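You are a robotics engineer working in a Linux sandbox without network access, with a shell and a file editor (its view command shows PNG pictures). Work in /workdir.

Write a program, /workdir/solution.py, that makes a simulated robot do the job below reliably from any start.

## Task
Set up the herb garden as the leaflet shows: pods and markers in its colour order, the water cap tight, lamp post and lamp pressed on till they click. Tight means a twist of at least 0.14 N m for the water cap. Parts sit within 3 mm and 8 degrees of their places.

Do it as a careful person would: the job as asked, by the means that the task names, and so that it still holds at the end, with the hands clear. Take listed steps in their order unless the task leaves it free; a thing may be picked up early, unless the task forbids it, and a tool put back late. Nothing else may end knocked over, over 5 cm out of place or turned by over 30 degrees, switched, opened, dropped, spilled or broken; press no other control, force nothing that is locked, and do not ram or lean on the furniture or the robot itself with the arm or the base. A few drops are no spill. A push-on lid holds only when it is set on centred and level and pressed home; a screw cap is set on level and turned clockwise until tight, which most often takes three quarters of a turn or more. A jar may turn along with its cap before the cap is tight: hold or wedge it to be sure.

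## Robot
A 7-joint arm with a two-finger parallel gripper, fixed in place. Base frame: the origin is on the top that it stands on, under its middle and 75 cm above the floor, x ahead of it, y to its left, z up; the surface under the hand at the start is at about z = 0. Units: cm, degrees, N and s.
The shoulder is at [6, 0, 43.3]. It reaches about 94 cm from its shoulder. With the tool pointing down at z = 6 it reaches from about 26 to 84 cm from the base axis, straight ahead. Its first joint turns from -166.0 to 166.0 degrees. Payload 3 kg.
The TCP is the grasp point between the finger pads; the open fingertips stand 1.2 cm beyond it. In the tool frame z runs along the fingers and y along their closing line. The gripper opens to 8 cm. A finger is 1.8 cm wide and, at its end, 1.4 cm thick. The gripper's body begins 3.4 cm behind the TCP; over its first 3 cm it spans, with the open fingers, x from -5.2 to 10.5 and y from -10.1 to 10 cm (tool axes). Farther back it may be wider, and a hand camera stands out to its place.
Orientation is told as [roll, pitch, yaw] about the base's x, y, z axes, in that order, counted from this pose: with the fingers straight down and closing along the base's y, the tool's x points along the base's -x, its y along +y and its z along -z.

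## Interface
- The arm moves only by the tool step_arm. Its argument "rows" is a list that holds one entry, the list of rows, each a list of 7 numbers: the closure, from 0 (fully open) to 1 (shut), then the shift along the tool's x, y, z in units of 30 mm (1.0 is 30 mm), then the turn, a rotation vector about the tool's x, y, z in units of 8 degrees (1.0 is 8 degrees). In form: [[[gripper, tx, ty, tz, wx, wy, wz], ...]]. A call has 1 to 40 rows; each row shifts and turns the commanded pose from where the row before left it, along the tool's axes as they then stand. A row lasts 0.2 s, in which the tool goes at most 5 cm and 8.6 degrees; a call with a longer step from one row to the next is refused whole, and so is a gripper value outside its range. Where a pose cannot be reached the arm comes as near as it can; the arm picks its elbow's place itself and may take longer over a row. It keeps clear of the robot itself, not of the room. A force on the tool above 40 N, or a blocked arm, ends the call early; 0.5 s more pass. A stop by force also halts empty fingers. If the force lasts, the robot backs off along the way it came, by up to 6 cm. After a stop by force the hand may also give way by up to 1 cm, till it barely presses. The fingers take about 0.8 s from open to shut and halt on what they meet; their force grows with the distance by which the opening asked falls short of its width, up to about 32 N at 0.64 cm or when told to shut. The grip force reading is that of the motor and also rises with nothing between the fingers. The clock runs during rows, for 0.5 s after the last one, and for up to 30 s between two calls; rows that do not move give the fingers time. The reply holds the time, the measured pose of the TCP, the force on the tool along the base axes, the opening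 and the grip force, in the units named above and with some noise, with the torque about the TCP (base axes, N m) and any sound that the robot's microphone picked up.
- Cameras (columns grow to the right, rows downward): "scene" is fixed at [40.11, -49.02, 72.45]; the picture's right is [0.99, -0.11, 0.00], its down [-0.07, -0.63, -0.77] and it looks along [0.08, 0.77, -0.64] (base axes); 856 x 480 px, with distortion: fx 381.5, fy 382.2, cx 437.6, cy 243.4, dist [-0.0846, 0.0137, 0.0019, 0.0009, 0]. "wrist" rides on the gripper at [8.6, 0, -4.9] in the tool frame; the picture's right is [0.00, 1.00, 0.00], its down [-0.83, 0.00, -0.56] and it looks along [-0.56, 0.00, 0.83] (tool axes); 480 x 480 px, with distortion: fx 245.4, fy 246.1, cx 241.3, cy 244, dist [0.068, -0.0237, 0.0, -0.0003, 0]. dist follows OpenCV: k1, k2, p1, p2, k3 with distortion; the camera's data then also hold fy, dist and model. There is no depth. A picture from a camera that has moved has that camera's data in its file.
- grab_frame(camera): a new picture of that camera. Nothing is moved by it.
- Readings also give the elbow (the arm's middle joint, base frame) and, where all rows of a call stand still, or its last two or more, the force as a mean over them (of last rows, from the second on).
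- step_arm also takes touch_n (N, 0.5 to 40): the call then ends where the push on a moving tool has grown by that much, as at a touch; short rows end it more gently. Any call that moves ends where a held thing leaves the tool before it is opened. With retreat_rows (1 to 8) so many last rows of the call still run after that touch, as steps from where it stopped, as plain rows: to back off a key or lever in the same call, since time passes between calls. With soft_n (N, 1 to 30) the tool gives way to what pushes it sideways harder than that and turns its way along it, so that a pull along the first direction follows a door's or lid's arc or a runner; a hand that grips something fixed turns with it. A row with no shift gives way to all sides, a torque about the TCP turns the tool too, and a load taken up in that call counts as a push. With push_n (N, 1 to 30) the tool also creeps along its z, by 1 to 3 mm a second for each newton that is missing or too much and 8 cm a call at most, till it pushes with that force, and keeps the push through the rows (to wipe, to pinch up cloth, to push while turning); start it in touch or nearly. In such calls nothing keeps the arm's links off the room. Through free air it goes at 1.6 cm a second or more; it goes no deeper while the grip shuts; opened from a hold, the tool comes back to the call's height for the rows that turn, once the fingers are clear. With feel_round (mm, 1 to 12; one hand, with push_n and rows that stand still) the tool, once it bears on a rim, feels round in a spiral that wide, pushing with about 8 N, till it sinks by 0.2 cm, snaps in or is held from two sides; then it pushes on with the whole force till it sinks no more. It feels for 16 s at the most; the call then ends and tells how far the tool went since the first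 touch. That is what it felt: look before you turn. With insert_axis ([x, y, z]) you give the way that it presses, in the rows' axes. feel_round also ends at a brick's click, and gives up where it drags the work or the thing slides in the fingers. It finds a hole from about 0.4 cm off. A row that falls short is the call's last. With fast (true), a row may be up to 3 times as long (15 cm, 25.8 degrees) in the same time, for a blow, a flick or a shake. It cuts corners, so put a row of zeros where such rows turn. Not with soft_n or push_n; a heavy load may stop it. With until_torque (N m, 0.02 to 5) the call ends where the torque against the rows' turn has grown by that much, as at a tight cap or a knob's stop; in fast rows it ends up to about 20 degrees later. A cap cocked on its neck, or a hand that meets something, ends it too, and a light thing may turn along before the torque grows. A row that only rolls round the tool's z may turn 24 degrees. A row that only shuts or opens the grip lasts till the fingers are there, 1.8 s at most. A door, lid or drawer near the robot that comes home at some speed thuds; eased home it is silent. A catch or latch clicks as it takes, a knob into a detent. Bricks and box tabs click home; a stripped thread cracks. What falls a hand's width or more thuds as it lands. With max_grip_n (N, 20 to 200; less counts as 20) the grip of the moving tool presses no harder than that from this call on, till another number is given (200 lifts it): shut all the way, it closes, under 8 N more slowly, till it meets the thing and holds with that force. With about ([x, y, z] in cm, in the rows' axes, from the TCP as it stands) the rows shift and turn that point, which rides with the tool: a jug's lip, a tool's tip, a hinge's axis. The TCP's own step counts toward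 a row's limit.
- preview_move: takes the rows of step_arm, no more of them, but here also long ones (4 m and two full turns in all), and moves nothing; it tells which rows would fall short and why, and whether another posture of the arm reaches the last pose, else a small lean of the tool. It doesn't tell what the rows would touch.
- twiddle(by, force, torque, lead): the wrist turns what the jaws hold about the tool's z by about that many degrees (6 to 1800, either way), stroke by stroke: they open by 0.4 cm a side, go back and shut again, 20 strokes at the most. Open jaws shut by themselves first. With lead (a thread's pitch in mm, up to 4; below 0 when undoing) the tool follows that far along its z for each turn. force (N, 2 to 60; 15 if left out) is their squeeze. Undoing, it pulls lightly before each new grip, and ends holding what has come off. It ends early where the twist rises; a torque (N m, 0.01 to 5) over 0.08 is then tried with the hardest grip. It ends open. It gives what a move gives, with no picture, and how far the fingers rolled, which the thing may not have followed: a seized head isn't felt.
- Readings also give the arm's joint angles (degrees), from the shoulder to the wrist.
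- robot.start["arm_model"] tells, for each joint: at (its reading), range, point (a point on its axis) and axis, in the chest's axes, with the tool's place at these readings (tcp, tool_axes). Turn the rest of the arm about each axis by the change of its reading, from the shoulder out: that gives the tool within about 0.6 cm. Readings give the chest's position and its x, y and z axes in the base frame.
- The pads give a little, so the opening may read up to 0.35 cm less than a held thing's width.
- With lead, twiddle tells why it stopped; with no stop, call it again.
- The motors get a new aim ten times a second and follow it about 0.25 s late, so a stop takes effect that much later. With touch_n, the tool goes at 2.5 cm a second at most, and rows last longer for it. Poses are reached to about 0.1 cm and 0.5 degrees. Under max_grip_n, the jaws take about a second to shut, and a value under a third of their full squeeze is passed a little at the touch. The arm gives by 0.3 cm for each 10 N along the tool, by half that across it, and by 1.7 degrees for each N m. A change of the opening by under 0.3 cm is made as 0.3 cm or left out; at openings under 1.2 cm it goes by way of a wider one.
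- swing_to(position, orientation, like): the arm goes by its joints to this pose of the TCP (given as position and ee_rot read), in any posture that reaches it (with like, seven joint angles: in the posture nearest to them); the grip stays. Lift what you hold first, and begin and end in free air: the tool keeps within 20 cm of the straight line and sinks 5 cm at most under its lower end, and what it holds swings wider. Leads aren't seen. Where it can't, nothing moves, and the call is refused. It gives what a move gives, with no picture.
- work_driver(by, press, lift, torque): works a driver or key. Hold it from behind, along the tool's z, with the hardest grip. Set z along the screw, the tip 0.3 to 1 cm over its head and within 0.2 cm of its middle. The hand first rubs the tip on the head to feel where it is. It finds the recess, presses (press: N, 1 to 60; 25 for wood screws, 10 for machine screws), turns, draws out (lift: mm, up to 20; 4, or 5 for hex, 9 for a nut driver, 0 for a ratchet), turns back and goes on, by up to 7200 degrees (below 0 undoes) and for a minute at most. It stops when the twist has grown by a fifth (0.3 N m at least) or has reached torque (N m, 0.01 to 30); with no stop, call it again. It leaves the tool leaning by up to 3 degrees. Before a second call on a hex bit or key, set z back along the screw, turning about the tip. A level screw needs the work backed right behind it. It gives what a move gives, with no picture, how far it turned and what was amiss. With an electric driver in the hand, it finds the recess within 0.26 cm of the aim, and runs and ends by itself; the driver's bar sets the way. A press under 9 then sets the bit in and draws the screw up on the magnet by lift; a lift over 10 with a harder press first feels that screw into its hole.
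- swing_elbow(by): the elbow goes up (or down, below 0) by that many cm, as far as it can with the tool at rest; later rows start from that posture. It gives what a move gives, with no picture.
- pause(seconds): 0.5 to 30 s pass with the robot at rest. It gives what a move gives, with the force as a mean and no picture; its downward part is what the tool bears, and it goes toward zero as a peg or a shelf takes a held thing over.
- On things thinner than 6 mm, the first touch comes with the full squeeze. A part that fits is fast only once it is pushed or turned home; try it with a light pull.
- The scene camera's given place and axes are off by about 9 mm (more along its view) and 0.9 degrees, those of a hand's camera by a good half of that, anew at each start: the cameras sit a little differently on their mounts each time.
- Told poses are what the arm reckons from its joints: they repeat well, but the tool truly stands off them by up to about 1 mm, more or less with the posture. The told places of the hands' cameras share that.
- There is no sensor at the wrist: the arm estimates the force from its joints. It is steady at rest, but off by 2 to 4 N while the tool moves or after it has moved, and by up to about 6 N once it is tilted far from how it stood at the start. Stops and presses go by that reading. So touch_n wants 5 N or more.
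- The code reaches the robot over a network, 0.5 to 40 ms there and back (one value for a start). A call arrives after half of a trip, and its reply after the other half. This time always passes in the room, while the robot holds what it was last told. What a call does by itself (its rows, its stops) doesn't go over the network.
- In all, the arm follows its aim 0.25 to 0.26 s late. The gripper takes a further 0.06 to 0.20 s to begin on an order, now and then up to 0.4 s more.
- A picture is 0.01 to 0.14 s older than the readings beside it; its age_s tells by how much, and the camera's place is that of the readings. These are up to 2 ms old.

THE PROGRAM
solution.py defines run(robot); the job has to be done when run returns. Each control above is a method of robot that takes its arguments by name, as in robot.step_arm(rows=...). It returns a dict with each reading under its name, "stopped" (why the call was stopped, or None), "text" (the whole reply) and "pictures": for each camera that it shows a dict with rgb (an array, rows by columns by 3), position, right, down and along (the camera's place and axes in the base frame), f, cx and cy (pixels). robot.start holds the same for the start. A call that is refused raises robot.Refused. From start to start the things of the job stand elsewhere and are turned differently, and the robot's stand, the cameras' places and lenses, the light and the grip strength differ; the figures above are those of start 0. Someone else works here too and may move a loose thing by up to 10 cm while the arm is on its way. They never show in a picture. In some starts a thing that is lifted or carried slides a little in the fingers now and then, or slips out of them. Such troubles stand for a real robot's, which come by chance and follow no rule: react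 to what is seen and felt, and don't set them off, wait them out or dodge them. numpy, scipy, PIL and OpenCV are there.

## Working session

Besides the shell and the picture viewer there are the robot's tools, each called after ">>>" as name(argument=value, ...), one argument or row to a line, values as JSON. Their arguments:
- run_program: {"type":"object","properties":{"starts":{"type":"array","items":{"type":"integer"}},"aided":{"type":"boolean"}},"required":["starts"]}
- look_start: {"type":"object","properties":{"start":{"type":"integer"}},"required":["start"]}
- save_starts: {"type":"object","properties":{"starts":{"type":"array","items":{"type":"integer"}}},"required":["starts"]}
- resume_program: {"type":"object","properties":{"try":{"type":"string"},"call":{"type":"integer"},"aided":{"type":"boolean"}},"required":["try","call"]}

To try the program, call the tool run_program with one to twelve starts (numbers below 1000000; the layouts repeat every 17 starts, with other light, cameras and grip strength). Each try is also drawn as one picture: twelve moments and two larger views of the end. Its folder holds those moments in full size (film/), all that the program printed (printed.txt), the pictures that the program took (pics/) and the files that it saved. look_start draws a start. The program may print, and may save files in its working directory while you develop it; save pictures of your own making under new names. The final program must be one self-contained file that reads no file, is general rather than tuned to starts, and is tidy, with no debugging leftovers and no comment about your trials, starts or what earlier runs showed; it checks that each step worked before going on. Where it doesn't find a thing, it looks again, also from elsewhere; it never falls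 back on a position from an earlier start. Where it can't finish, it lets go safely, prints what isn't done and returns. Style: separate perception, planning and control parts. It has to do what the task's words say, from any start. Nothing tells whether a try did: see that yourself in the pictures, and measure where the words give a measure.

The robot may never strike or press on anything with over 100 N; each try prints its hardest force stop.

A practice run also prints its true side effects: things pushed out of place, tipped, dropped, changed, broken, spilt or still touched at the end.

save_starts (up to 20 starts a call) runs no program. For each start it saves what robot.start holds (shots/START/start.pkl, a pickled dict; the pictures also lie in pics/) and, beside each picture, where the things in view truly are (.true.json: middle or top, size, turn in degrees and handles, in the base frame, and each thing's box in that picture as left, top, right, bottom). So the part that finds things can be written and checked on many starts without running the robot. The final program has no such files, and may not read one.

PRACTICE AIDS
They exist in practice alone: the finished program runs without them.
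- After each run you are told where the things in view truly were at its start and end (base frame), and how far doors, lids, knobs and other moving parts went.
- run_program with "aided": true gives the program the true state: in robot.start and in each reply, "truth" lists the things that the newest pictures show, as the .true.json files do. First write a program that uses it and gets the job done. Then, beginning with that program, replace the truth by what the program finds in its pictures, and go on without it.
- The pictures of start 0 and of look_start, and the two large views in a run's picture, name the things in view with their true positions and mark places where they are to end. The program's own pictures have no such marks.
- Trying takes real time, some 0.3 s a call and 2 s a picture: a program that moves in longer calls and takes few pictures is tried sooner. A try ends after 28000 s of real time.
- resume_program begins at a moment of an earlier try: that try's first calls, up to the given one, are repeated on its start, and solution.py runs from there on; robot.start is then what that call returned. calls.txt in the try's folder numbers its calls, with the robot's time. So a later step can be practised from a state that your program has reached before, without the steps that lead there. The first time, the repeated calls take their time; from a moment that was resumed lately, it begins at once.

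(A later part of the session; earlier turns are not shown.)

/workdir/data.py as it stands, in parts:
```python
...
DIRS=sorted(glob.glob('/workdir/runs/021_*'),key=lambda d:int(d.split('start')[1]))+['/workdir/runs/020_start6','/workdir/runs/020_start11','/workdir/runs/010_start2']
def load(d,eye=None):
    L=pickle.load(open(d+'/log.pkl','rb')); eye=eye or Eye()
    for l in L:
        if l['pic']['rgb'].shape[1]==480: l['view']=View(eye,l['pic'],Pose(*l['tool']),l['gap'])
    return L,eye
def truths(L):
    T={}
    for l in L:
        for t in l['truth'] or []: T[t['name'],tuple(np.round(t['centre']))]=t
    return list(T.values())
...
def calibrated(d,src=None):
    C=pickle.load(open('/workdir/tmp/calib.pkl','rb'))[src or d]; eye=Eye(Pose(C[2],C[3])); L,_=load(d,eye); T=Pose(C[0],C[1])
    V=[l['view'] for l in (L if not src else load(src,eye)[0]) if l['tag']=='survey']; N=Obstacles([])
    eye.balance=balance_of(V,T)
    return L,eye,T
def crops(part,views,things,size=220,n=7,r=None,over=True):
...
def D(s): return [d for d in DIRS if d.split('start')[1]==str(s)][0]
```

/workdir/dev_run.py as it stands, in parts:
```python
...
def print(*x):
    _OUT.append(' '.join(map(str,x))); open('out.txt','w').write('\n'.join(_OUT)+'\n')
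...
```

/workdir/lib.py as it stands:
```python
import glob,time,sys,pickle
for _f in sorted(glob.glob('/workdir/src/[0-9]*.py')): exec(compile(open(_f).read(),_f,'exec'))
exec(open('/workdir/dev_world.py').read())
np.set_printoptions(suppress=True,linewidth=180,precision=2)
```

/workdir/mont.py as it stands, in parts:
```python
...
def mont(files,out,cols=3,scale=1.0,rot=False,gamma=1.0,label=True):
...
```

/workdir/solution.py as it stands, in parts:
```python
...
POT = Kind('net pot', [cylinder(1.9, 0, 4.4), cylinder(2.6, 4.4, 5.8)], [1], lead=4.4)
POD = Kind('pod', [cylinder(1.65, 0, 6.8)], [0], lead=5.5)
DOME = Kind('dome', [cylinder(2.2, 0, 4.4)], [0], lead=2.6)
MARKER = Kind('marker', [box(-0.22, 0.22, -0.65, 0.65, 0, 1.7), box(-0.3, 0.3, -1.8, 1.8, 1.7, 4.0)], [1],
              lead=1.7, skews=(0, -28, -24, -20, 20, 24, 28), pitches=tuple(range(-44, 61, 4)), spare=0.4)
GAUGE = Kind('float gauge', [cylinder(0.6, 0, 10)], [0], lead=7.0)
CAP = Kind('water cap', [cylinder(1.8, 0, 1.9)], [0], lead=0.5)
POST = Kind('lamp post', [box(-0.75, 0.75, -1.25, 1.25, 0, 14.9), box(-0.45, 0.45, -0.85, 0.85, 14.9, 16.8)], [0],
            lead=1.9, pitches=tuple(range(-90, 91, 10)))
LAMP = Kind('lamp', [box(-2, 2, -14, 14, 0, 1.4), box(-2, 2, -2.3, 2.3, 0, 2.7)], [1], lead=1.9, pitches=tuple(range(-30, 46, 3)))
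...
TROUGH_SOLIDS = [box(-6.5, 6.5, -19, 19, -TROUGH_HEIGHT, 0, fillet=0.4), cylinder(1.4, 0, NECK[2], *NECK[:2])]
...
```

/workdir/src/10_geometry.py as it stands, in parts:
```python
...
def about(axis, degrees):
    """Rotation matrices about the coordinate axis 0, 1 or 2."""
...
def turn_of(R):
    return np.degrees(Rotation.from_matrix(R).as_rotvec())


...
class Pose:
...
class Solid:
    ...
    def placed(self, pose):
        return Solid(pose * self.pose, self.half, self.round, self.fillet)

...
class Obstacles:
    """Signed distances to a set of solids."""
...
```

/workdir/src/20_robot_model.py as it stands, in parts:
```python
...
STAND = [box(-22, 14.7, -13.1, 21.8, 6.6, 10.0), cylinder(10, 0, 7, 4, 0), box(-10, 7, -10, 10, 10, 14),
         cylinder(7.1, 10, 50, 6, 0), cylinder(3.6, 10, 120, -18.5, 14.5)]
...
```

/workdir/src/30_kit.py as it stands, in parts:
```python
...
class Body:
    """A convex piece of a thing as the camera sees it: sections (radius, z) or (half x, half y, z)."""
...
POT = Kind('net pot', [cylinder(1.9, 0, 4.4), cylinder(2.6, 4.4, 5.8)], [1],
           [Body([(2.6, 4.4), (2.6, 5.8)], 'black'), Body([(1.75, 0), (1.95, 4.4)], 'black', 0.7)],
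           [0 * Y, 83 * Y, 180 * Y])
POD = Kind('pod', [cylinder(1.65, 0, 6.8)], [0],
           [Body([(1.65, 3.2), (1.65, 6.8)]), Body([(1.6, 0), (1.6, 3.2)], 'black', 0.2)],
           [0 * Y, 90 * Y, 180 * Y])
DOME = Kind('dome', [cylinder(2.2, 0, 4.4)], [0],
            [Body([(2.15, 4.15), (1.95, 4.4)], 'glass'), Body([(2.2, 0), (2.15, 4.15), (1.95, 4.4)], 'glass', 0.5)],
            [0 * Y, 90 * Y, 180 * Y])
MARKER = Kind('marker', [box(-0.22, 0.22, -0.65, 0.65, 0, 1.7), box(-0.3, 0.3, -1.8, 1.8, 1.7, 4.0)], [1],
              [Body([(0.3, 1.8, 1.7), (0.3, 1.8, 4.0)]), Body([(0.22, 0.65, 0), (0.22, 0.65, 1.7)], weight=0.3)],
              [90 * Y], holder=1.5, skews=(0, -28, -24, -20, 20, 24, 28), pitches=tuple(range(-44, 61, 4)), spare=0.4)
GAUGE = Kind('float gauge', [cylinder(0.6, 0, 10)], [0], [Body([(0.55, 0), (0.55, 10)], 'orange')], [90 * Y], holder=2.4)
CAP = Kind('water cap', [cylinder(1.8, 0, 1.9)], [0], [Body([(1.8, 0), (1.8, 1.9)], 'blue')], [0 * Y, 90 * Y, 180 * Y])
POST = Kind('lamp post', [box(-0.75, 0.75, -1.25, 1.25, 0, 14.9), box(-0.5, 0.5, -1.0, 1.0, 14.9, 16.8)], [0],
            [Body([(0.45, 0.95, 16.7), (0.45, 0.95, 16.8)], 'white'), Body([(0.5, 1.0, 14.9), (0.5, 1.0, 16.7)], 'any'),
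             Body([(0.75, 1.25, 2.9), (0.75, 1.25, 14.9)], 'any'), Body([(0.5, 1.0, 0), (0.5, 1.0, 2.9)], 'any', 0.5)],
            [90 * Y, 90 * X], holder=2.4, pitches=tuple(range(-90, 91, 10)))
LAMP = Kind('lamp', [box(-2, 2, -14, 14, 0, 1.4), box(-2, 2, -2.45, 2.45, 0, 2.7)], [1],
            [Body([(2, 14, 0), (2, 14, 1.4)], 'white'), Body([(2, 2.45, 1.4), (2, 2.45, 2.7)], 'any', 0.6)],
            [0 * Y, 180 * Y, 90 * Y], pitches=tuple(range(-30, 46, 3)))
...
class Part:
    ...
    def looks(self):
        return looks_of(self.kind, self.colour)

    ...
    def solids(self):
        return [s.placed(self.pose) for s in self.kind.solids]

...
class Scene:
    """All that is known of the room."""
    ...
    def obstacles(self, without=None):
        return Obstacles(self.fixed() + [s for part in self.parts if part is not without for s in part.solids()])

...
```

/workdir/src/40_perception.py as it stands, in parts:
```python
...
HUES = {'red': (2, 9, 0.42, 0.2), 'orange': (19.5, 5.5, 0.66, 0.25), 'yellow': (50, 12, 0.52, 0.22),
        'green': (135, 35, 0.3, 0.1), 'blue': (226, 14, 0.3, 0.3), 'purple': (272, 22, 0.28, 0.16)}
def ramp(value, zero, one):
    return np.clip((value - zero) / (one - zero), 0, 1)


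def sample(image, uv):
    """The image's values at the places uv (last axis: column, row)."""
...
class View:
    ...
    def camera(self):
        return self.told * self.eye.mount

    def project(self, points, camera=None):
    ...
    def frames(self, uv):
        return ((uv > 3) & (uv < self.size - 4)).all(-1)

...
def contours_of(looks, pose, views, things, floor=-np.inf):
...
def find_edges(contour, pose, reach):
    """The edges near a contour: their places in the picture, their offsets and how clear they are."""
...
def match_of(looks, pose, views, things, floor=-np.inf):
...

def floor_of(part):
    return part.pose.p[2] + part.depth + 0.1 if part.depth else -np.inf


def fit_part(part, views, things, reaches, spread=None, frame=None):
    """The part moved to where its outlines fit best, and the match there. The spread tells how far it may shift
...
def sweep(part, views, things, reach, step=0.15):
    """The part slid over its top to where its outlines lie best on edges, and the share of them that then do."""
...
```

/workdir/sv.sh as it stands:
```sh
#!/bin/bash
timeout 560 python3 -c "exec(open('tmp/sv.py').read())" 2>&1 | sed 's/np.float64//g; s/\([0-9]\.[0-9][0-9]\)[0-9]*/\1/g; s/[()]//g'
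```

View /workdir/tmp/m.png

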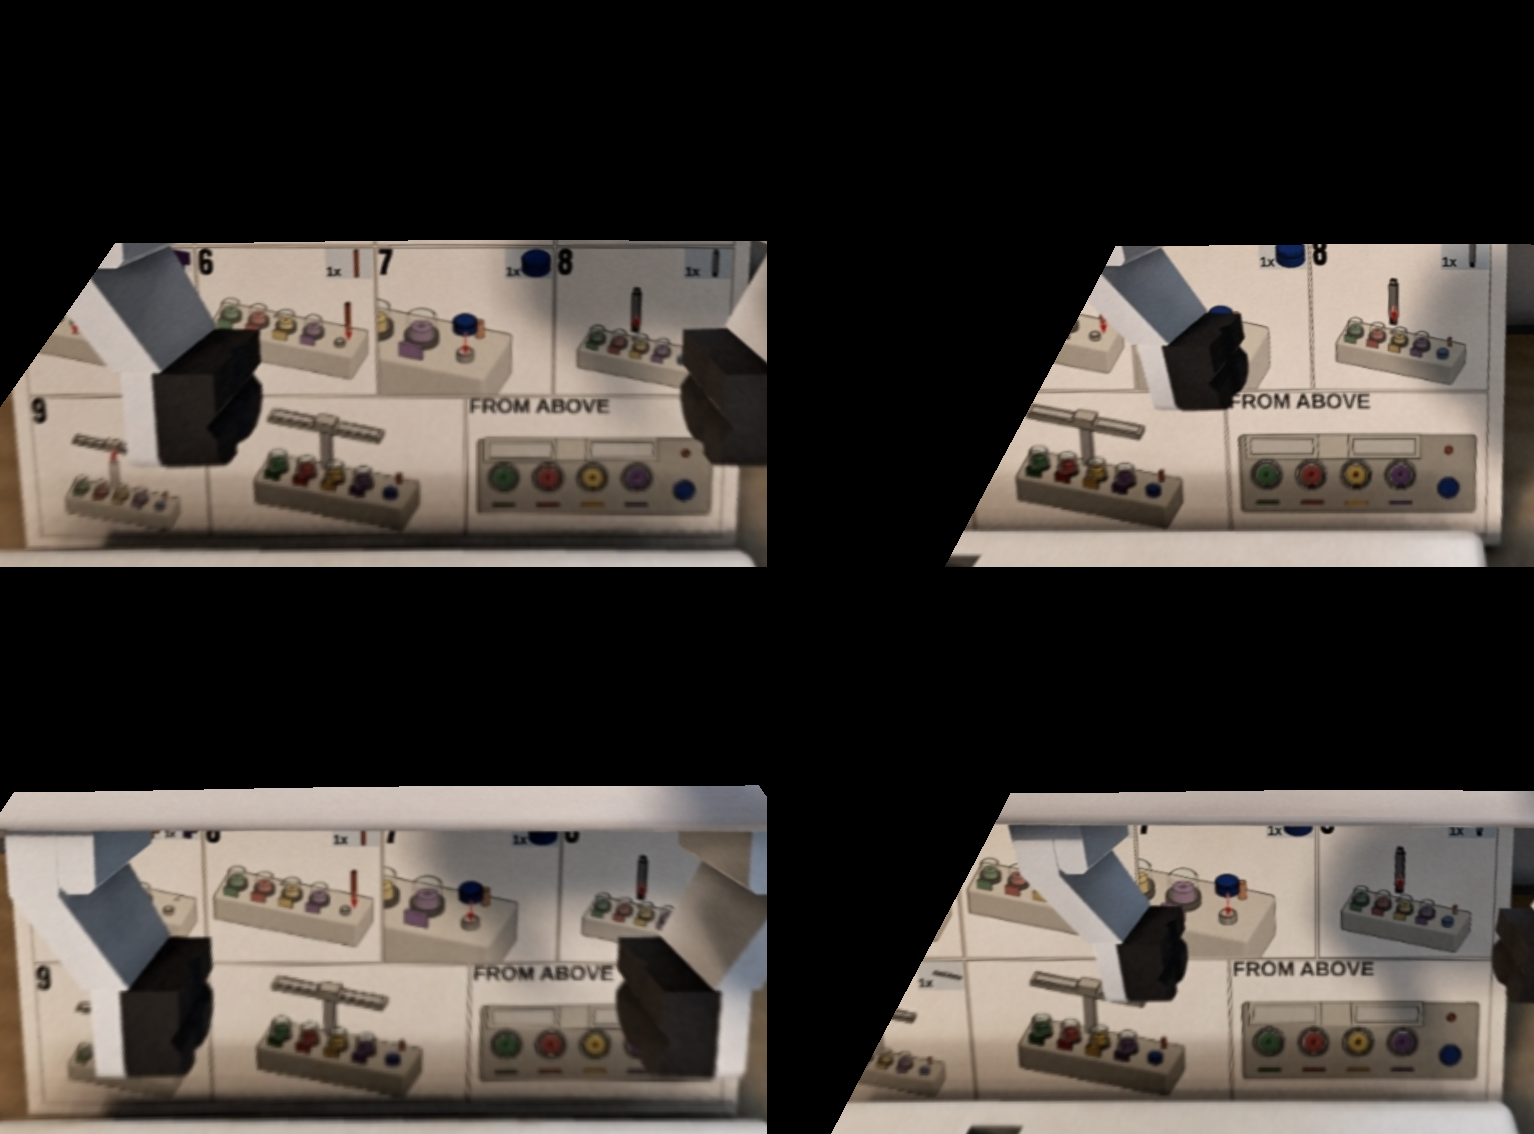

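```bash
cd /workdir; python3 - <<'E'
s=open('src/40_perception.py').read()
new='''def read_leaflet(view, trough):
    """The colours in the leaflet's plan of the garden, beginning at the end that is far from the blue cap, or None."""
    step = 0.1
    ys, zs = np.arange(24, -24, -step), np.arange(22, 0, -step)
    face = np.stack([np.zeros((len(zs), len(ys))), *np.meshgrid(ys, zs)], -1)
    uv = view.project((trough * LEAFLET_FACE)(face))
    rgb = sample(view.rgb, uv)
    paper = cv2.medianBlur((rgb * 255).astype(np.uint8), 61).astype(np.float32) + 5
    hue, saturation, _ = np.moveaxis(cv2.cvtColor(cv2.GaussianBlur(rgb / paper, (0, 0), 2.5), cv2.COLOR_RGB2HSV), 2, 0)
    vivid = ramp(saturation, 0.12, 0.3) * view.frames(uv)
    ink = {name: cv2.blur(ramp(abs((hue - HUES[name][0] + 180) % 360 - 180), 32, 16) * vivid, (9, 9))
           for name in COLOURS + ('blue',)}
    readings = []
    for pitch in np.arange(2.3, 3.2, 0.1) / step:
        row = {(name, k): np.roll(ink[name], (round(0.3 * pitch), round((4.05 - k) * pitch)), (0, 1))
               for name in COLOURS for k in range(4)}
        readings += [(np.minimum.reduce([ink['blue']] + [row[name, k] for k, name in enumerate(order)]).max(), order)
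                     for order in itertools.permutations(COLOURS)]
    score, order = max(readings)
    if DEBUG: print(score, order, max(s for s, o in readings if o != order))
    return order if score > 0.3 and all(s < score / 2 for s, other in readings if other != order) else None


def floor_of(part):'''
s=s.replace("def floor_of(part):",new)
open('src/40_perception.py','w').write(s)
E
cat > tmp/a.py <<'E'
exec(open('data.py').read())
DEBUG=True
for d in DIRS:
    L,eye,T=calibrated(d); V=[l['view'] for l in L if l['tag']=='survey']; t=time.time()
    print(d[-8:],end=' '); r=read_leaflet(V[1] if '021' in d else V[4],T)
print(time.time()-t)
E
timeout 300 python3 -c "exec(open('tmp/a.py').read())"; D=1 S="4 15" ./sv.sh | grep -E "dome|pot|post"
```

```text
1_start0 0.78302455 ('green', 'red', 'yellow', 'purple') 0.0
1_start1 0.8255703 ('green', 'red', 'yellow', 'purple') 0.0
1_start3 0.83257604 ('green', 'red', 'yellow', 'purple') 0.0
1_start4 0.8022022 ('green', 'red', 'yellow', 'purple') 0.0
1_start9 0.62602955 ('green', 'red', 'yellow', 'purple') 0.0
_start10 0.7758585 ('green', 'red', 'yellow', 'purple') 0.0
_start13 0.8850323 ('green', 'red', 'yellow', 'purple') 0.0
_start14 0.8090753 ('green', 'red', 'yellow', 'purple') 0.0
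_start15 0.7099826 ('green', 'red', 'yellow', 'purple') 0.0
_start22 0.84506357 ('green', 'red', 'yellow', 'purple') 0.0
_start24 0.7306533 ('green', 'red', 'yellow', 'purple') 0.0
_start33 0.8206177 ('green', 'red', 'yellow', 'purple') 0.0
0_start6 0.6540987 ('green', 'red', 'yellow', 'purple') 0.0
_start11 0.73909366 ('green', 'red', 'yellow', 'purple') 0.0
0_start2 0.7532619 ('green', 'red', 'yellow', 'purple') 0.0
0.12522244453430176
       dome [31.7  -8.21  3.4 ] tilt 0 Matchshare=0.89, hits=223.17, views=6 [0.92, 0, 0.52, 90, 0.48, 90, 0.39, 90, 0.38, 90]
       dome [39.53 -5.81  3.4 ] tilt 0 Matchshare=0.90, hits=219.65, views=6 [0.92, 0, 0.52, 90, 0.47, 90, 0.46, 180, 0.36, 90]
       dome [ 35.4  -19.98   2.2 ] tilt 0 Matchshare=0.54, hits=46.97, views=2 [0.63, 0, 0.62, 180, 0.59, 90, 0.53, 90, 0.47, 0]
       dome [ 31.55 -16.62   3.4 ] tilt 0 Matchshare=0.82, hits=95.70, views=4 [0.76, 0, 0.59, 0, 0.51, 180, 0.41, 90, 0.37, 90]
       dome [32.09 -8.89  3.32] tilt 90 Matchshare=0.24, hits=51.10, views=0 [0.31, 90, 0.29, 90, 0.28, 90, 0.26, 180, 0.26, 90]
       dome [ 31.38 -16.98   2.2 ] tilt 0 Matchshare=0.43, hits=49.49, views=2 [0.61, 0, 0.41, 180, 0.4, 90, 0.32, 90, 0.32, 90]
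       dome [39.26 -6.41  3.48] tilt 92 Matchshare=0.25, hits=57.86, views=0 [0.3, 90, 0.29, 90, 0.27, 90, 0.27, 90, 0.26, 180]
       dome [ 2.01 52.15  2.2 ] tilt 90 Matchshare=0.00, hits=0.06, views=0 [0.04, 90, 0.04, 90, 0.03, 90, 0.03, 90, 0.03, 90]
       lamp post [22.99 56.13  9.6 ] tilt 0 Matchshare=0.11, hits=17.66, views=0 [0.21, 0, 0.18, 0, 0.18, 0, 0.17, 0, 0.17, 0]
       lamp post [17.51 24.82  9.6 ] tilt 0 Matchshare=0.72, hits=246.34, views=6 [0.64, 0, 0.59, 0, 0.53, 0, 0.52, 0, 0.49, 0]
       net pot [39.43 54.29  4.1 ] tilt 0 Matchshare=0.89, hits=82.20, views=3 [0.87, 0, 0.53, 180, 0.48, 83, 0.45, 83, 0.44, 83]
       net pot [30.94 54.29  4.1 ] tilt 0 Matchshare=0.86, hits=80.66, views=3 [0.81, 0, 0.61, 180, 0.48, 83, 0.42, 83, 0.41, 83]
       net pot [14.55 50.78  4.1 ] tilt 0 Matchshare=0.91, hits=77.61, views=3 [0.82, 0, 0.79, 0, 0.54, 83, 0.52, 83, 0.49, 180]
       net pot [36.33 47.29  4.1 ] tilt 0 Matchshare=0.68, hits=67.33, views=3 [0.69, 0, 0.52, 180, 0.42, 83, 0.42, 83, 0.41, 83]
   OFF dome [ 35.4  -19.98   2.2 ] [ 0.03  0.17 -0.  ] 0 90 0.0
   dome axis [0. 0. 1.]
   OFF lamp post [17.51 24.82  9.6 ] [ 0.04  0.09 -0.  ] 0 0 -4.0
1_start4 12s {'water cap': 0.23, 'float gauge': 0.08, 'pod': 0.07, 'marker': 0.12, 'lamp': 0.14, 'dome': 0.18, 'lamp post': 0.1, 'net pot': 0.06} [1.  0.6 0.4 0.7 0.7 0.6 0.6 0.4 0.4 0.4 0.4 1.5 2.3 0.9 1.5]
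       dome [39.57 -9.47  3.4 ] tilt 0 Matchshare=0.85, hits=193.60, views=6 [0.84, 0, 0.51, 90, 0.46, 90, 0.37, 90, 0.36, 90]
       dome [ 32.2  -13.98   3.4 ] tilt 0 Matchshare=0.81, hits=143.01, views=4 [0.84, 0, 0.37, 90, 0.37, 90, 0.35, 90, 0.32, 90]
       dome [ 49.05 -19.39   3.4 ] tilt 0 Matchshare=0.75, hits=104.14, views=4 [0.76, 0, 0.57, 0, 0.53, 90, 0.45, 90, 0.44, 90]
       dome [ 35.45 -20.22   3.4 ] tilt 0 Matchshare=0.92, hits=81.02, views=2 [0.85, 0, 0.56, 0, 0.53, 180, 0.47, 90, 0.46, 90]
       lamp post [23.26 52.63  9.6 ] tilt 0 Matchshare=0.13, hits=23.76, views=0 [0.2, 0, 0.19, 0, 0.17, 0, 0.17, 0, 0.17, 0]
       lamp post [17.71 19.77  9.6 ] tilt 0 Matchshare=0.59, hits=156.98, views=6 [0.6, 0, 0.59, 0, 0.57, 0, 0.54, 0, 0.51, 0]
       lamp post [17.75 59.59  1.93] tilt 90 Matchshare=0.05, hits=12.71, views=0 [0.16, 90, 0.12, 90]
       net pot [39.59 49.32  4.1 ] tilt 0 Matchshare=0.85, hits=76.24, views=3 [0.87, 0, 0.53, 180, 0.52, 83, 0.46, 83, 0.41, 83]
       net pot [ 7.81 31.61  2.9 ] tilt 0 Matchshare=0.74, hits=99.33, views=5 [0.81, 0, 0.45, 180, 0.41, 83, 0.38, 83, 0.37, 83]
       net pot [31.09 49.29  4.1 ] tilt 0 Matchshare=0.83, hits=82.31, views=3 [0.82, 0, 0.63, 180, 0.49, 83, 0.44, 83, 0.41, 83]
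       net pot [ 5.8  41.18  2.9 ] tilt 180 Matchshare=0.41, hits=25.85, views=1 [0.52, 83, 0.49, 180, 0.48, 83, 0.43, 83, 0.41, 83]
       net pot [ 7.07 31.19  2.9 ] tilt 180 Matchshare=0.30, hits=29.95, views=0 [0.41, 83, 0.38, 180, 0.35, 83, 0.34, 83, 0.34, 83]
       net pot [40.88 50.02  3.5 ] tilt 82 Matchshare=0.37, hits=45.21, views=1 [0.53, 83, 0.47, 83, 0.43, 180, 0.41, 83, 0.37, 83]
       net pot [ 7.21 40.64  2.35] tilt 83 Matchshare=0.37, hits=47.41, views=1 [0.48, 83, 0.45, 83, 0.43, 83, 0.43, 83, 0.39, 83]
   MISSING net pot  3
   OFF lamp post [17.71 19.77  9.6 ] [ 0.14  0.07 -0.  ] 0 0 18.7
_start15 16s {'water cap': 0.26, 'float gauge': 0.13, 'pod': 0.22, 'marker': 0.14, 'lamp': 0.17, 'dome': 0.11, 'lamp post': 0.16, 'net pot': 0.1} [1.  0.6 0.4 0.8 0.7 0.7 0.7 0.6 0.6 0.6 0.6 2.2 2.1 1.6 3.1]
```

```bash
cd /workdir; cat > tmp/a.py <<'E'
exec(open('data.py').read())
ims=[]
for s in (4,14):
    L,eye,T=calibrated(D(s)); V=[l['view'] for l in L if l['tag']=='survey']; H=[l['view'] for l in L if l['tag'].startswith('hover pod dome')]
    sc=Scene(T)
    for t in truths(L):
        if t['name']=='pod dome' and t['tilt']>45:
            print(t)
            c=np.array(t['centre'])
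            for sg in (1,-1):
                p=Part(DOME,Pose(c+sg*2.2*Y,about(0,sg*90)))
                p,sw=sweep(p,H+V,sc.obstacles(),1.0)
                p,m=fit_part(p,H+V,sc.obstacles(),(.5,.3,.2,.1)); print(s,sg,p.middle,p.pose.R[:,2],sw,m,match_of(p.looks,p.pose,H,sc.obstacles()))
                ims+=crops(p,H+V[2:4],sc.obstacles(),300,4,over=sg<0)
mont(ims,'tmp/m.png',4)
E
timeout 300 python3 -c "exec(open('tmp/a.py').read())"
```

```text
{'name': 'pod dome', 'centre': [35.4, -20.2, 2.2], 'size': [4.4, 4.4, 4.4], 'yaw': -6.0, 'tilt': 90, 'foot_top_z': [-0.8, 5.2]}
4 1 [ 35.44 -20.02   2.07] [-0.13 -0.99  0.05] 0.5676438223640874 Match(share=np.float64(0.5237551633008115), hits=np.float64(91.657153577642), views=3) Match(share=np.float64(0.47124884566631353), hits=np.float64(46.65363572096504), views=1)
4 -1 [ 35.46 -20.07   2.1 ] [ 0.12  0.99 -0.01] 0.48372017185339766 Match(share=np.float64(0.5031635905399486), hits=np.float64(106.41909939919914), views=4) Match(share=np.float64(0.4740930730723738), hits=np.float64(48.12044691684594), views=1)
{'name': 'pod dome', 'centre': [42.6, -25.0, 2.2], 'size': [4.4, 4.4, 4.4], 'yaw': 3.0, 'tilt': 90, 'foot_top_z': [-0.9, 5.3]}
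14 1 [ 42.68 -25.08   2.05] [ 0.03 -1.    0.02] 0.6401191970049325 Match(share=np.float64(0.592215203744224), hits=np.float64(96.82718581218063), views=4) Match(share=np.float64(0.5953985158352761), hits=np.float64(58.34905455185706), views=2)
14 -1 [ 42.64 -25.06   2.08] [-0.05  1.   -0.02] 0.5933942198753357 Match(share=np.float64(0.5106528514173454), hits=np.float64(84.00239405815331), views=2) Match(share=np.float64(0.5485618127307414), hits=np.float64(55.40474308580488), views=2)
```

View /workdir/tmp/m.png

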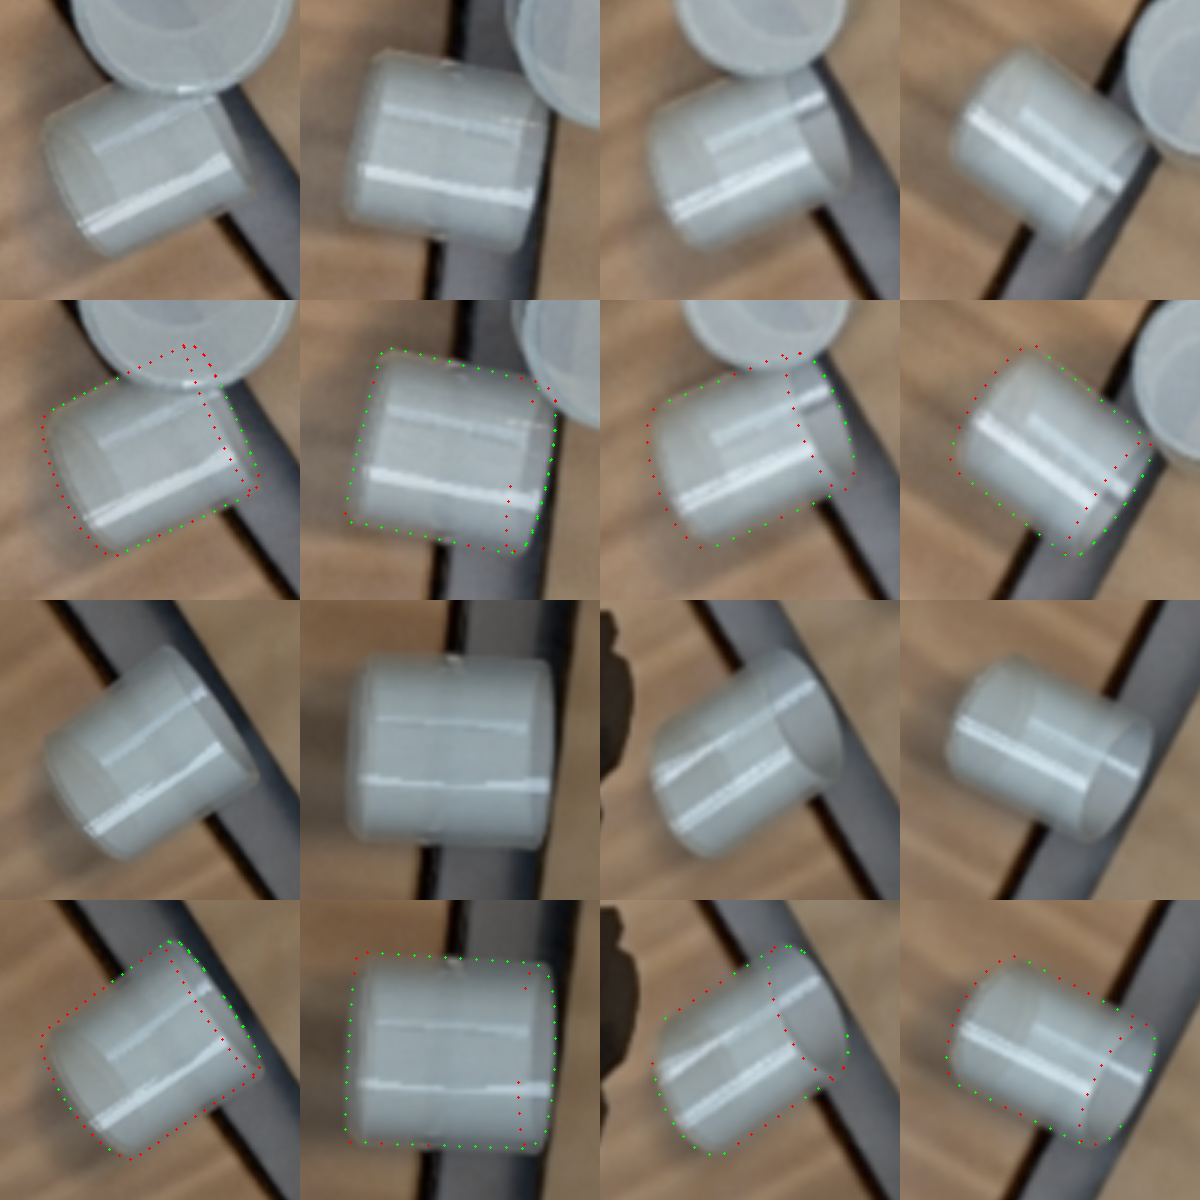

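```bash
cd /workdir; cat > tmp/dims.py <<'E'
exec(open('data.py').read())
KN={k.name:k for k in (POT,POD,DOME,MARKER,GAUGE,CAP,POST,LAMP)}
R={}
for s in (0,1,3,4,9,10,13,14,15,22,24,33):
    L,eye,T=calibrated(D(s)); V=[l['view'] for l in L if l['tag']=='survey' or l['tag'].startswith('hover')]
    sc=Scene(T); sc.parts=[Part(KN[n],Pose(p,R_),c,d) for n,c,d,p,R_ in pickle.load(open('tmp/parts_%d.pkl'%s,'rb'))]
    dy=5*round((T.p[1]-15.65)/5)
    sc.parts=[p for p in sc.parts if p.kind is not POST]+[Part(POST,Pose((17.5,19.7+dy,1.2)),depth=2.4)]
    for p in sc.parts:
        if p.kind is DOME and s==4 and abs(p.pose.p[0]-35.4)<1: p.pose=Pose((35.6,-18,2.2),about(2,-6)@about(0,90))
        things=Obstacles([x for q in sc.parts if q is not p for x in q.solids()]+STAND+[x.placed(T) for x in TROUGH_SOLIDS])
        p,m=fit_part(p,V,things,(.3,.2,.1))
        for c in contours_of(p.looks,p.pose,V,things,floor_of(p)):
            _,o,cl,px=find_edges(c,p.pose,0.25); scale=np.linalg.norm(p.pose(c.points)-c.view.camera.p,axis=1)/c.view.focal[0]
            k=p.looks.bodies.index(c.body) if False else [b is c.body for b in p.looks.bodies].index(True)
            zs=np.unique(c.body.corners[:,2].round(3))
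            for P,oo,w in zip(c.points,o*scale,cl):
                j=abs(zs-P[2]).argmin(); where='z%.2f'%zs[j] if abs(zs[j]-P[2])<.005 else 'side%d'%np.searchsorted(zs,P[2])
                if not p.kind.round and where[0]=='z': where+='x' if abs(abs(P[0])-abs(c.body.corners[:,0]).max())<.01 else 'y'
                R.setdefault((p.kind.name,p.upright,k,where),[]).append((oo,w))
for k in sorted(R):
    a=np.array(R[k]); g=a[a[:,1]>.5,0]
    if len(g)>15: print(k,len(a),'clear %.2f'%(len(g)/len(a)),np.percentile(g,[25,50,75]))
E
timeout 500 python3 -c "exec(open('tmp/dims.py').read())" | sed 's/np.True_/up/; s/np.False_/LY/'
```

```text
('dome', LY, 0, 'z4.40') 76 clear 0.95 [-0.06 -0.01  0.03]
('dome', LY, 1, 'side1') 157 clear 0.79 [-0.12  0.01  0.05]
('dome', LY, 1, 'z0.00') 127 clear 0.83 [-0.18 -0.07 -0.  ]
('dome', LY, 1, 'z4.40') 77 clear 0.94 [-0.07 -0.02  0.01]
('dome', up, 0, 'side1') 19 clear 1.00 [0.01 0.06 0.08]
('dome', up, 0, 'z4.15') 5898 clear 1.00 [-0.    0.03  0.07]
('dome', up, 0, 'z4.40') 144 clear 0.99 [-0.05  0.    0.06]
('dome', up, 1, 'side1') 1863 clear 0.51 [-0.11 -0.03  0.02]
('dome', up, 1, 'side2') 28 clear 1.00 [-0.01  0.06  0.09]
('dome', up, 1, 'z0.00') 2687 clear 0.27 [-0.2  -0.09 -0.01]
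('dome', up, 1, 'z4.15') 3130 clear 1.00 [-0.04  0.01  0.05]
('dome', up, 1, 'z4.40') 144 clear 1.00 [-0.06  0.01  0.06]
('float gauge', up, 0, 'side1') 574 clear 0.99 [0.02 0.05 0.08]
('float gauge', up, 0, 'z10.00') 109 clear 0.94 [-0.03  0.    0.04]
('lamp', up, 0, 'side1') 200 clear 0.30 [-0.32 -0.19 -0.04]
('lamp', up, 0, 'z0.00x') 3616 clear 0.08 [-0.31 -0.23 -0.18]
('lamp', up, 0, 'z0.00y') 440 clear 0.34 [-0.15 -0.03  0.04]
('lamp', up, 0, 'z1.40x') 3641 clear 0.97 [-0.04 -0.    0.03]
('lamp', up, 0, 'z1.40y') 624 clear 0.96 [-0.16 -0.06  0.  ]
('lamp', up, 1, 'side1') 295 clear 0.82 [-0.14 -0.05  0.06]
('lamp', up, 1, 'z1.40x') 828 clear 0.57 [-0.05  0.15  0.21]
('lamp', up, 1, 'z1.40y') 846 clear 0.96 [-0.07  0.05  0.16]
('lamp', up, 1, 'z2.70x') 1109 clear 0.98 [-0.11 -0.07 -0.02]
('lamp', up, 1, 'z2.70y') 709 clear 0.77 [-0.2  -0.09 -0.01]
('lamp post', up, 0, 'z16.70x') 73 clear 0.90 [-0.14 -0.04  0.08]
('lamp post', up, 0, 'z16.70y') 35 clear 0.97 [-0.02  0.01  0.03]
('lamp post', up, 0, 'z16.80x') 66 clear 0.91 [-0.23 -0.2  -0.09]
('lamp post', up, 0, 'z16.80y') 34 clear 0.88 [-0.3  -0.27 -0.25]
('lamp post', up, 1, 'side1') 118 clear 0.83 [-0.21 -0.13  0.04]
('lamp post', up, 1, 'z14.90x') 93 clear 1.00 [-0.1  -0.02  0.05]
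('lamp post', up, 1, 'z14.90y') 44 clear 0.98 [-0.12  0.09  0.16]
('lamp post', up, 1, 'z16.70x') 68 clear 0.91 [-0.19 -0.16 -0.06]
('lamp post', up, 1, 'z16.70y') 35 clear 0.89 [-0.33 -0.3  -0.27]
('lamp post', up, 2, 'side1') 2375 clear 0.87 [-0.12 -0.05 -0.01]
('lamp post', up, 2, 'z14.90y') 47 clear 0.83 [-0.16 -0.11 -0.06]
('lamp post', up, 2, 'z2.90x') 373 clear 0.98 [-0.16 -0.1  -0.01]
('lamp post', up, 2, 'z2.90y') 211 clear 0.86 [-0.23 -0.15  0.04]
('marker', up, 0, 'side1') 1535 clear 0.94 [-0.14 -0.07 -0.02]
('marker', up, 0, 'z1.70x') 921 clear 0.93 [-0.1  -0.06 -0.01]
('marker', up, 0, 'z1.70y') 236 clear 0.87 [-0.07 -0.02  0.03]
('marker', up, 0, 'z4.00x') 1678 clear 0.98 [-0.05 -0.02  0.01]
('marker', up, 0, 'z4.00y') 263 clear 0.99 [-0.1  -0.05 -0.01]
('net pot', LY, 0, 'side1') 150 clear 0.79 [-0.07 -0.02  0.01]
('net pot', LY, 0, 'z4.40') 99 clear 0.60 [-0.1  -0.03  0.02]
('net pot', LY, 0, 'z5.80') 268 clear 0.98 [-0.06 -0.01  0.03]
('net pot', LY, 1, 'side1') 418 clear 0.52 [0.02 0.05 0.08]
('net pot', LY, 1, 'z0.00') 182 clear 0.80 [-0.11 -0.02  0.  ]
('net pot', up, 0, 'side1') 524 clear 0.96 [-0.05 -0.02  0.01]
('net pot', up, 0, 'z4.40') 1245 clear 0.93 [-0.06 -0.03 -0.  ]
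('net pot', up, 0, 'z5.80') 2812 clear 0.90 [-0.06 -0.02  0.  ]
('net pot', up, 1, 'side1') 749 clear 0.88 [0.18 0.23 0.28]
('net pot', up, 1, 'z0.00') 1278 clear 0.73 [0.1  0.16 0.22]
('pod', LY, 0, 'side1') 95 clear 0.87 [-0.06 -0.03 -0.  ]
('pod', LY, 0, 'z6.80') 52 clear 0.98 [-0.07 -0.02  0.  ]
('pod', LY, 1, 'side1') 96 clear 0.69 [-0.05  0.01  0.06]
('pod', LY, 1, 'z0.00') 61 clear 0.84 [-0.17 -0.14 -0.08]
('pod', LY, 1, 'z3.20') 62 clear 0.92 [0.16 0.19 0.22]
('pod', up, 0, 'side1') 2139 clear 0.95 [-0.08 -0.04 -0.01]
('pod', up, 0, 'z3.20') 2487 clear 0.83 [-0.16 -0.09 -0.03]
('pod', up, 0, 'z6.80') 2766 clear 0.99 [-0.12 -0.07 -0.03]
('pod', up, 1, 'side1') 1533 clear 0.89 [-0.02  0.02  0.05]
('pod', up, 1, 'z0.00') 2278 clear 0.76 [-0.08 -0.03  0.02]
('water cap', up, 0, 'side1') 364 clear 0.79 [-0.23 -0.14 -0.07]
('water cap', up, 0, 'z0.00') 796 clear 0.44 [-0.23 -0.15 -0.09]
('water cap', up, 0, 'z1.90') 731 clear 0.95 [-0.19 -0.11 -0.05]
```

```bash
cd /workdir; python3 - <<'E'
s=open('src/30_kit.py').read()
def rep(a,b):
    global s
    assert a in s,a
    s=s.replace(a,b)
rep("[Body([(2.6, 4.4), (2.6, 5.8)], 'black'), Body([(1.75, 0), (1.95, 4.4)], 'black', 0.7)]","[Body([(2.58, 4.4), (2.58, 5.8)], 'black'), Body([(1.85, 0), (1.97, 4.4)], 'black', 0.6)]")
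rep("[Body([(1.65, 3.2), (1.65, 6.8)]), Body([(1.6, 0), (1.6, 3.2)], 'black', 0.2)]","[Body([(1.61, 3.25), (1.61, 6.7), (1.5, 6.8)]), Body([(1.6, 0), (1.6, 3.25)], 'black', 0.2)]")
rep("[Body([(2.15, 4.15), (1.95, 4.4)], 'glass'), Body([(2.2, 0), (2.15, 4.15), (1.95, 4.4)], 'glass', 0.5)]","[Body([(2.18, 4.12), (1.9, 4.4)], 'glass'), Body([(2.18, 0), (2.18, 4.12), (1.9, 4.4)], 'glass', 0.5)]")
rep("Body([(0.3, 1.8, 1.7), (0.3, 1.8, 4.0)])","Body([(0.27, 1.75, 1.72), (0.27, 1.75, 4.0)])")
rep("Body([(0.55, 0), (0.55, 10)], 'orange')","Body([(0.59, 0), (0.59, 10)], 'orange')")
rep("Body([(1.8, 0), (1.8, 1.9)], 'blue')","Body([(1.7, 0.05), (1.7, 1.75), (1.6, 1.9)], 'blue')")
rep("""[Body([(0.45, 0.95, 16.7), (0.45, 0.95, 16.8)], 'white'), Body([(0.5, 1.0, 14.9), (0.5, 1.0, 16.7)], 'any'),
             Body([(0.75, 1.25, 2.9), (0.75, 1.25, 14.9)], 'any'),""","""[Body([(0.35, 0.75, 16.7), (0.35, 0.75, 16.8)], 'white', 0.5), Body([(0.42, 0.87, 14.9), (0.42, 0.87, 16.7)], 'any'),
             Body([(0.72, 1.2, 2.9), (0.72, 1.2, 14.9)], 'any'),""")
rep("[Body([(2, 14, 0), (2, 14, 1.4)], 'white'), Body([(2, 2.45, 1.4), (2, 2.45, 2.7)], 'any', 0.6)]","[Body([(2, 13.95, 1.2), (2, 13.95, 1.4)], 'white'), Body([(2, 13.95, 0), (2, 13.95, 1.2)], 'any', 0.2),\n             Body([(2, 2.45, 1.4), (1.95, 2.4, 2.7)], 'any', 0.6)]")
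open('src/30_kit.py','w').write(s)
E
cat > tmp/a.py <<'E'
exec(open('data.py').read())
KN={k.name:k for k in (POT,POD,DOME,MARKER,GAUGE,CAP,POST,LAMP)}
ims=[]
for r in ('010','015','018','019'):
    d=glob.glob('runs/%s_*'%r)[0]; L,eye,T=calibrated(d,D(2))
    for i,l in enumerate(L):
        if 'held' in l and 'view' in l:
            w=l['tag'].split(); name=' '.join(w[1:]); col=w[1] if w[1] in COLOURS else ''
            kind=KN[name[len(col):].strip()] if name[len(col):].strip() in KN else None
            if kind is None: print(name); continue
            v=l['view']; p=Part(kind,v.tool*Pose(*l['held']),col)
            if kind is POD and not col:
                p=max((replace(p,colour=c) for c in COLOURS),key=lambda q:match_of(q.looks,q.pose,[v],Obstacles([])).share)
            m0=match_of(p.looks,p.pose,[v],Obstacles([]))
            q,m=fit_part(p,[v],Obstacles([]),(.5,.3,.2,.1,.1),(.3,.03,.3,.5,3,.5),v.tool)
            e=v.tool.R.T@(q.pose.p-p.pose.p)
            print(r,i,'%-22s'%l['tag'],'foot shift(w)',q.pose.p-p.pose.p,'turn',v.tool.R.T@turn_of(q.pose.R@p.pose.R.T),'%.2f>%.2f %3.0f'%(m0.share,m.share,m.hits))
            if w[0]=='over': ims+=crops(q,[v],Obstacles([]),260,1)
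mont(ims,'tmp/m.png',6)
E
timeout 300 python3 -c "exec(open('tmp/a.py').read())"
```

```text
010 8 held net pot           foot shift(w) [-0.07  0.07 -0.01] turn [-0.4  -0.23  0.01] 0.61>0.66  57
010 9 over net pot           foot shift(w) [-0.09  0.    0.06] turn [-0.4   2.17 -0.  ] 0.44>0.65  53
010 10 entry net pot          foot shift(w) [-0.51 -0.54  0.33] turn [-0.32  4.35  0.01] 0.49>0.64  60
010 13 held net pot           foot shift(w) [-0.05  0.05 -0.01] turn [-0.28 -0.12  0.  ] 0.70>0.65  56
010 14 over net pot           foot shift(w) [-0.04  0.03 -0.  ] turn [-0.19  1.55  0.01] 0.56>0.69  59
010 15 entry net pot          foot shift(w) [-0.36 -0.14  0.17] turn [-0.58  3.41  0.03] 0.52>0.70  61
010 18 held net pot           foot shift(w) [-0.04  0.1  -0.02] turn [-0.24  0.33  0.02] 0.66>0.81  69
010 19 over net pot           foot shift(w) [-0.    0.07 -0.02] turn [-0.22  1.16  0.03] 0.60>0.70  61
010 20 entry net pot          foot shift(w) [-0.18 -0.01  0.03] turn [-0.53  1.9   0.04] 0.55>0.70  60
010 23 held net pot           foot shift(w) [-0.03  0.1  -0.01] turn [-0.38  0.18 -0.  ] 0.70>0.80  70
010 24 over net pot           foot shift(w) [-0.07  0.04  0.03] turn [-0.37  1.51 -0.  ] 0.50>0.66  57
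010 25 entry net pot          foot shift(w) [ 0.02  0.15 -0.01] turn [-0.55  0.57  0.01] 0.38>0.61  54
010 28 held pod               foot shift(w) [ 0.07  0.18 -0.  ] turn [ 0.02 -0.36 -0.02] 0.48>0.94  67
010 29 over pod               foot shift(w) [ 0.08  0.11 -0.01] turn [-0.04  0.85 -0.02] 0.40>0.72  50
010 30 entry pod              foot shift(w) [0.07 0.13 0.01] turn [-0.18  0.46 -0.02] 0.36>0.67  47
010 33 held pod               foot shift(w) [0.07 0.16 0.  ] turn [-0.61 -0.37 -0.01] 0.36>0.84  60
010 34 over pod               foot shift(w) [ 0.06  0.16 -0.  ] turn [-0.63 -0.39 -0.01] 0.39>0.82  58
010 35 entry pod              foot shift(w) [-0.04  0.13 -0.02] turn [-0.64  1.19  0.  ] 0.27>0.79  55
010 38 held pod               foot shift(w) [0.05 0.19 0.03] turn [ 0.11 -0.53  0.03] 0.40>0.93  65
010 39 over pod               foot shift(w) [ 0.08  0.11 -0.03] turn [-0.27  0.84  0.03] 0.45>0.83  58
010 40 entry pod              foot shift(w) [ 0.1   0.06 -0.  ] turn [-0.02  0.65  0.02] 0.45>0.80  57
010 43 held pod               foot shift(w) [0.11 0.17 0.08] turn [-0.22 -0.36  0.  ] 0.23>0.57  41
010 44 over pod               foot shift(w) [ 0.07  0.1  -0.05] turn [-0.33  1.24  0.  ] 0.46>0.84  61
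010 45 entry pod              foot shift(w) [ 0.03  0.1  -0.03] turn [-0.44  1.2   0.01] 0.41>0.81  59
015 1 held dome              foot shift(w) [ 0.02  0.01 -0.  ] turn [0.03 0.09 0.  ] 0.05>0.05   4
015 2 over dome              foot shift(w) [0.22 0.28 0.01] turn [-0.03 -2.23 -0.  ] 0.08>0.15  10
015 3 entry dome             foot shift(w) [-0.09 -0.13  0.15] turn [0.08 1.13 0.  ] 0.04>0.05   4
015 6 held dome              foot shift(w) [0.08 0.02 0.03] turn [-0.01 -1.89 -0.01] 0.61>0.84  96
015 7 over dome              foot shift(w) [0.04 0.11 0.02] turn [-0.06 -1.99 -0.02] 0.50>0.66  78
015 8 entry dome             foot shift(w) [-0.01  0.1   0.01] turn [-0.27 -1.68 -0.02] 0.48>0.59  69
015 11 held dome              foot shift(w) [ 0.03  0.12 -0.01] turn [ 0.16 -2.25 -0.03] 0.52>0.77  87
015 12 over dome              foot shift(w) [ 0.14  0.14 -0.04] turn [-0.03 -2.23  0.01] 0.40>0.45  52
015 13 entry dome             foot shift(w) [ 0.1   0.11 -0.04] turn [-0.13 -2.24  0.03] 0.39>0.44  50
015 16 held dome              foot shift(w) [ 0.24 -0.02 -0.31] turn [ 0.05 -0.75 -0.  ] 0.21>0.56  61
015 17 over dome              foot shift(w) [ 0.1   0.14 -0.02] turn [-0.18 -1.99 -0.  ] 0.38>0.50  56
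015 18 entry dome             foot shift(w) [0.05 0.11 0.02] turn [-0.27 -1.88 -0.01] 0.31>0.44  48
015 22 held yellow marker     foot shift(w) [ 0.15 -0.06  0.07] turn [0.08 0.32 0.  ] 0.88>0.89  46
015 23 over yellow marker     foot shift(w) [ 0.01 -0.01  0.  ] turn [ 0.02 -0.68 -0.11] 0.87>0.90  47
015 24 entry yellow marker    foot shift(w) [-0.06 -0.01 -0.  ] turn [-0.14 -1.44 -0.15] 0.83>0.84  45
015 27 held green marker      foot shift(w) [ 0.13 -0.04 -0.06] turn [-0.02  1.5   0.01] 0.40>0.80  40
015 28 over green marker      foot shift(w) [-0.1  -0.   -0.01] turn [-0.08 -0.49 -0.01] 0.76>0.79  39
015 29 entry green marker     foot shift(w) [-0.09  0.02  0.01] turn [-0.22 -0.79 -0.01] 0.74>0.78  39
015 32 held green marker      foot shift(w) [ 0.09  0.07 -0.07] turn [-0.01  0.03 -0.16] 0.70>0.82  40
015 33 over green marker      foot shift(w) [0.03 0.01 0.03] turn [ 0.16 -0.61 -0.15] 0.92>0.91  44
015 34 entry green marker     foot shift(w) [0.01 0.01 0.05] turn [ 0.18 -0.41 -0.14] 0.92>0.93  45
015 37 held purple marker     foot shift(w) [ 0.15 -0.06 -0.04] turn [-0.02  0.05 -0.08] 0.68>0.70  42
015 38 over purple marker     foot shift(w) [-0.12 -0.   -0.05] turn [-0.36 -1.39  0.09] 0.50>0.73  44
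015 39 entry purple marker    foot shift(w) [-0.08  0.01 -0.04] turn [-0.33 -1.42  0.08] 0.58>0.77  47
015 42 held purple marker     foot shift(w) [-0.27 -0.41 -0.16] turn [ 0.26 -3.56 -0.1 ] 0.57>0.84  41
015 43 over purple marker     foot shift(w) [0.16 0.02 0.08] turn [ 0.06 -0.56 -0.21] 0.04>0.83  39
015 44 entry purple marker    foot shift(w) [0.23 0.01 0.09] turn [ 0.05 -0.96 -0.17] 0.05>0.83  40
018 2 held float gauge       foot shift(w) [0.05 0.09 0.01] turn [-0.26  1.63  0.03] 0.46>0.86  66
018 3 over float gauge       foot shift(w) [ 0.14  0.12 -0.14] turn [-0.54  0.41  0.05] 0.10>0.93  69
018 4 entry float gauge      foot shift(w) [ 0.09  0.1  -0.16] turn [-0.39  0.72  0.04] 0.18>0.94  69
019 1 held water cap         foot shift(w) [-0.1   0.11  0.21] turn [-0.55  0.88 -0.06] 0.41>0.56  33
019 2 over water cap         foot shift(w) [0.16 0.2  0.24] turn [-0.57  1.04 -0.08] 0.52>0.91  56
019 3 entry water cap        foot shift(w) [0.15 0.18 0.21] turn [-0.5   1.28 -0.07] 0.57>0.90  55
019 11 held lamp post         foot shift(w) [-0.02  0.91 -0.03] turn [-0.08 -2.92 -0.26] 0.46>0.70 115
019 12 over lamp post         foot shift(w) [0.01 1.46 0.55] turn [ 0.15 -5.25  0.02] 0.47>0.71 129
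019 13 entry lamp post        foot shift(w) [ 0.03 -0.28  0.45] turn [0.16 0.73 0.15] 0.48>0.66 119
019 18 held lamp              foot shift(w) [-0.24  0.01 -0.27] turn [-0.1   4.27  0.06] 0.34>0.66  71
019 19 over lamp              foot shift(w) [-0.14  0.01 -0.31] turn [-0.14  4.25 -0.23] 0.21>0.69  73
019 20 entry lamp             foot shift(w) [-0.16  0.01 -0.33] turn [-0.11  3.94 -0.1 ] 0.33>0.68  72
```

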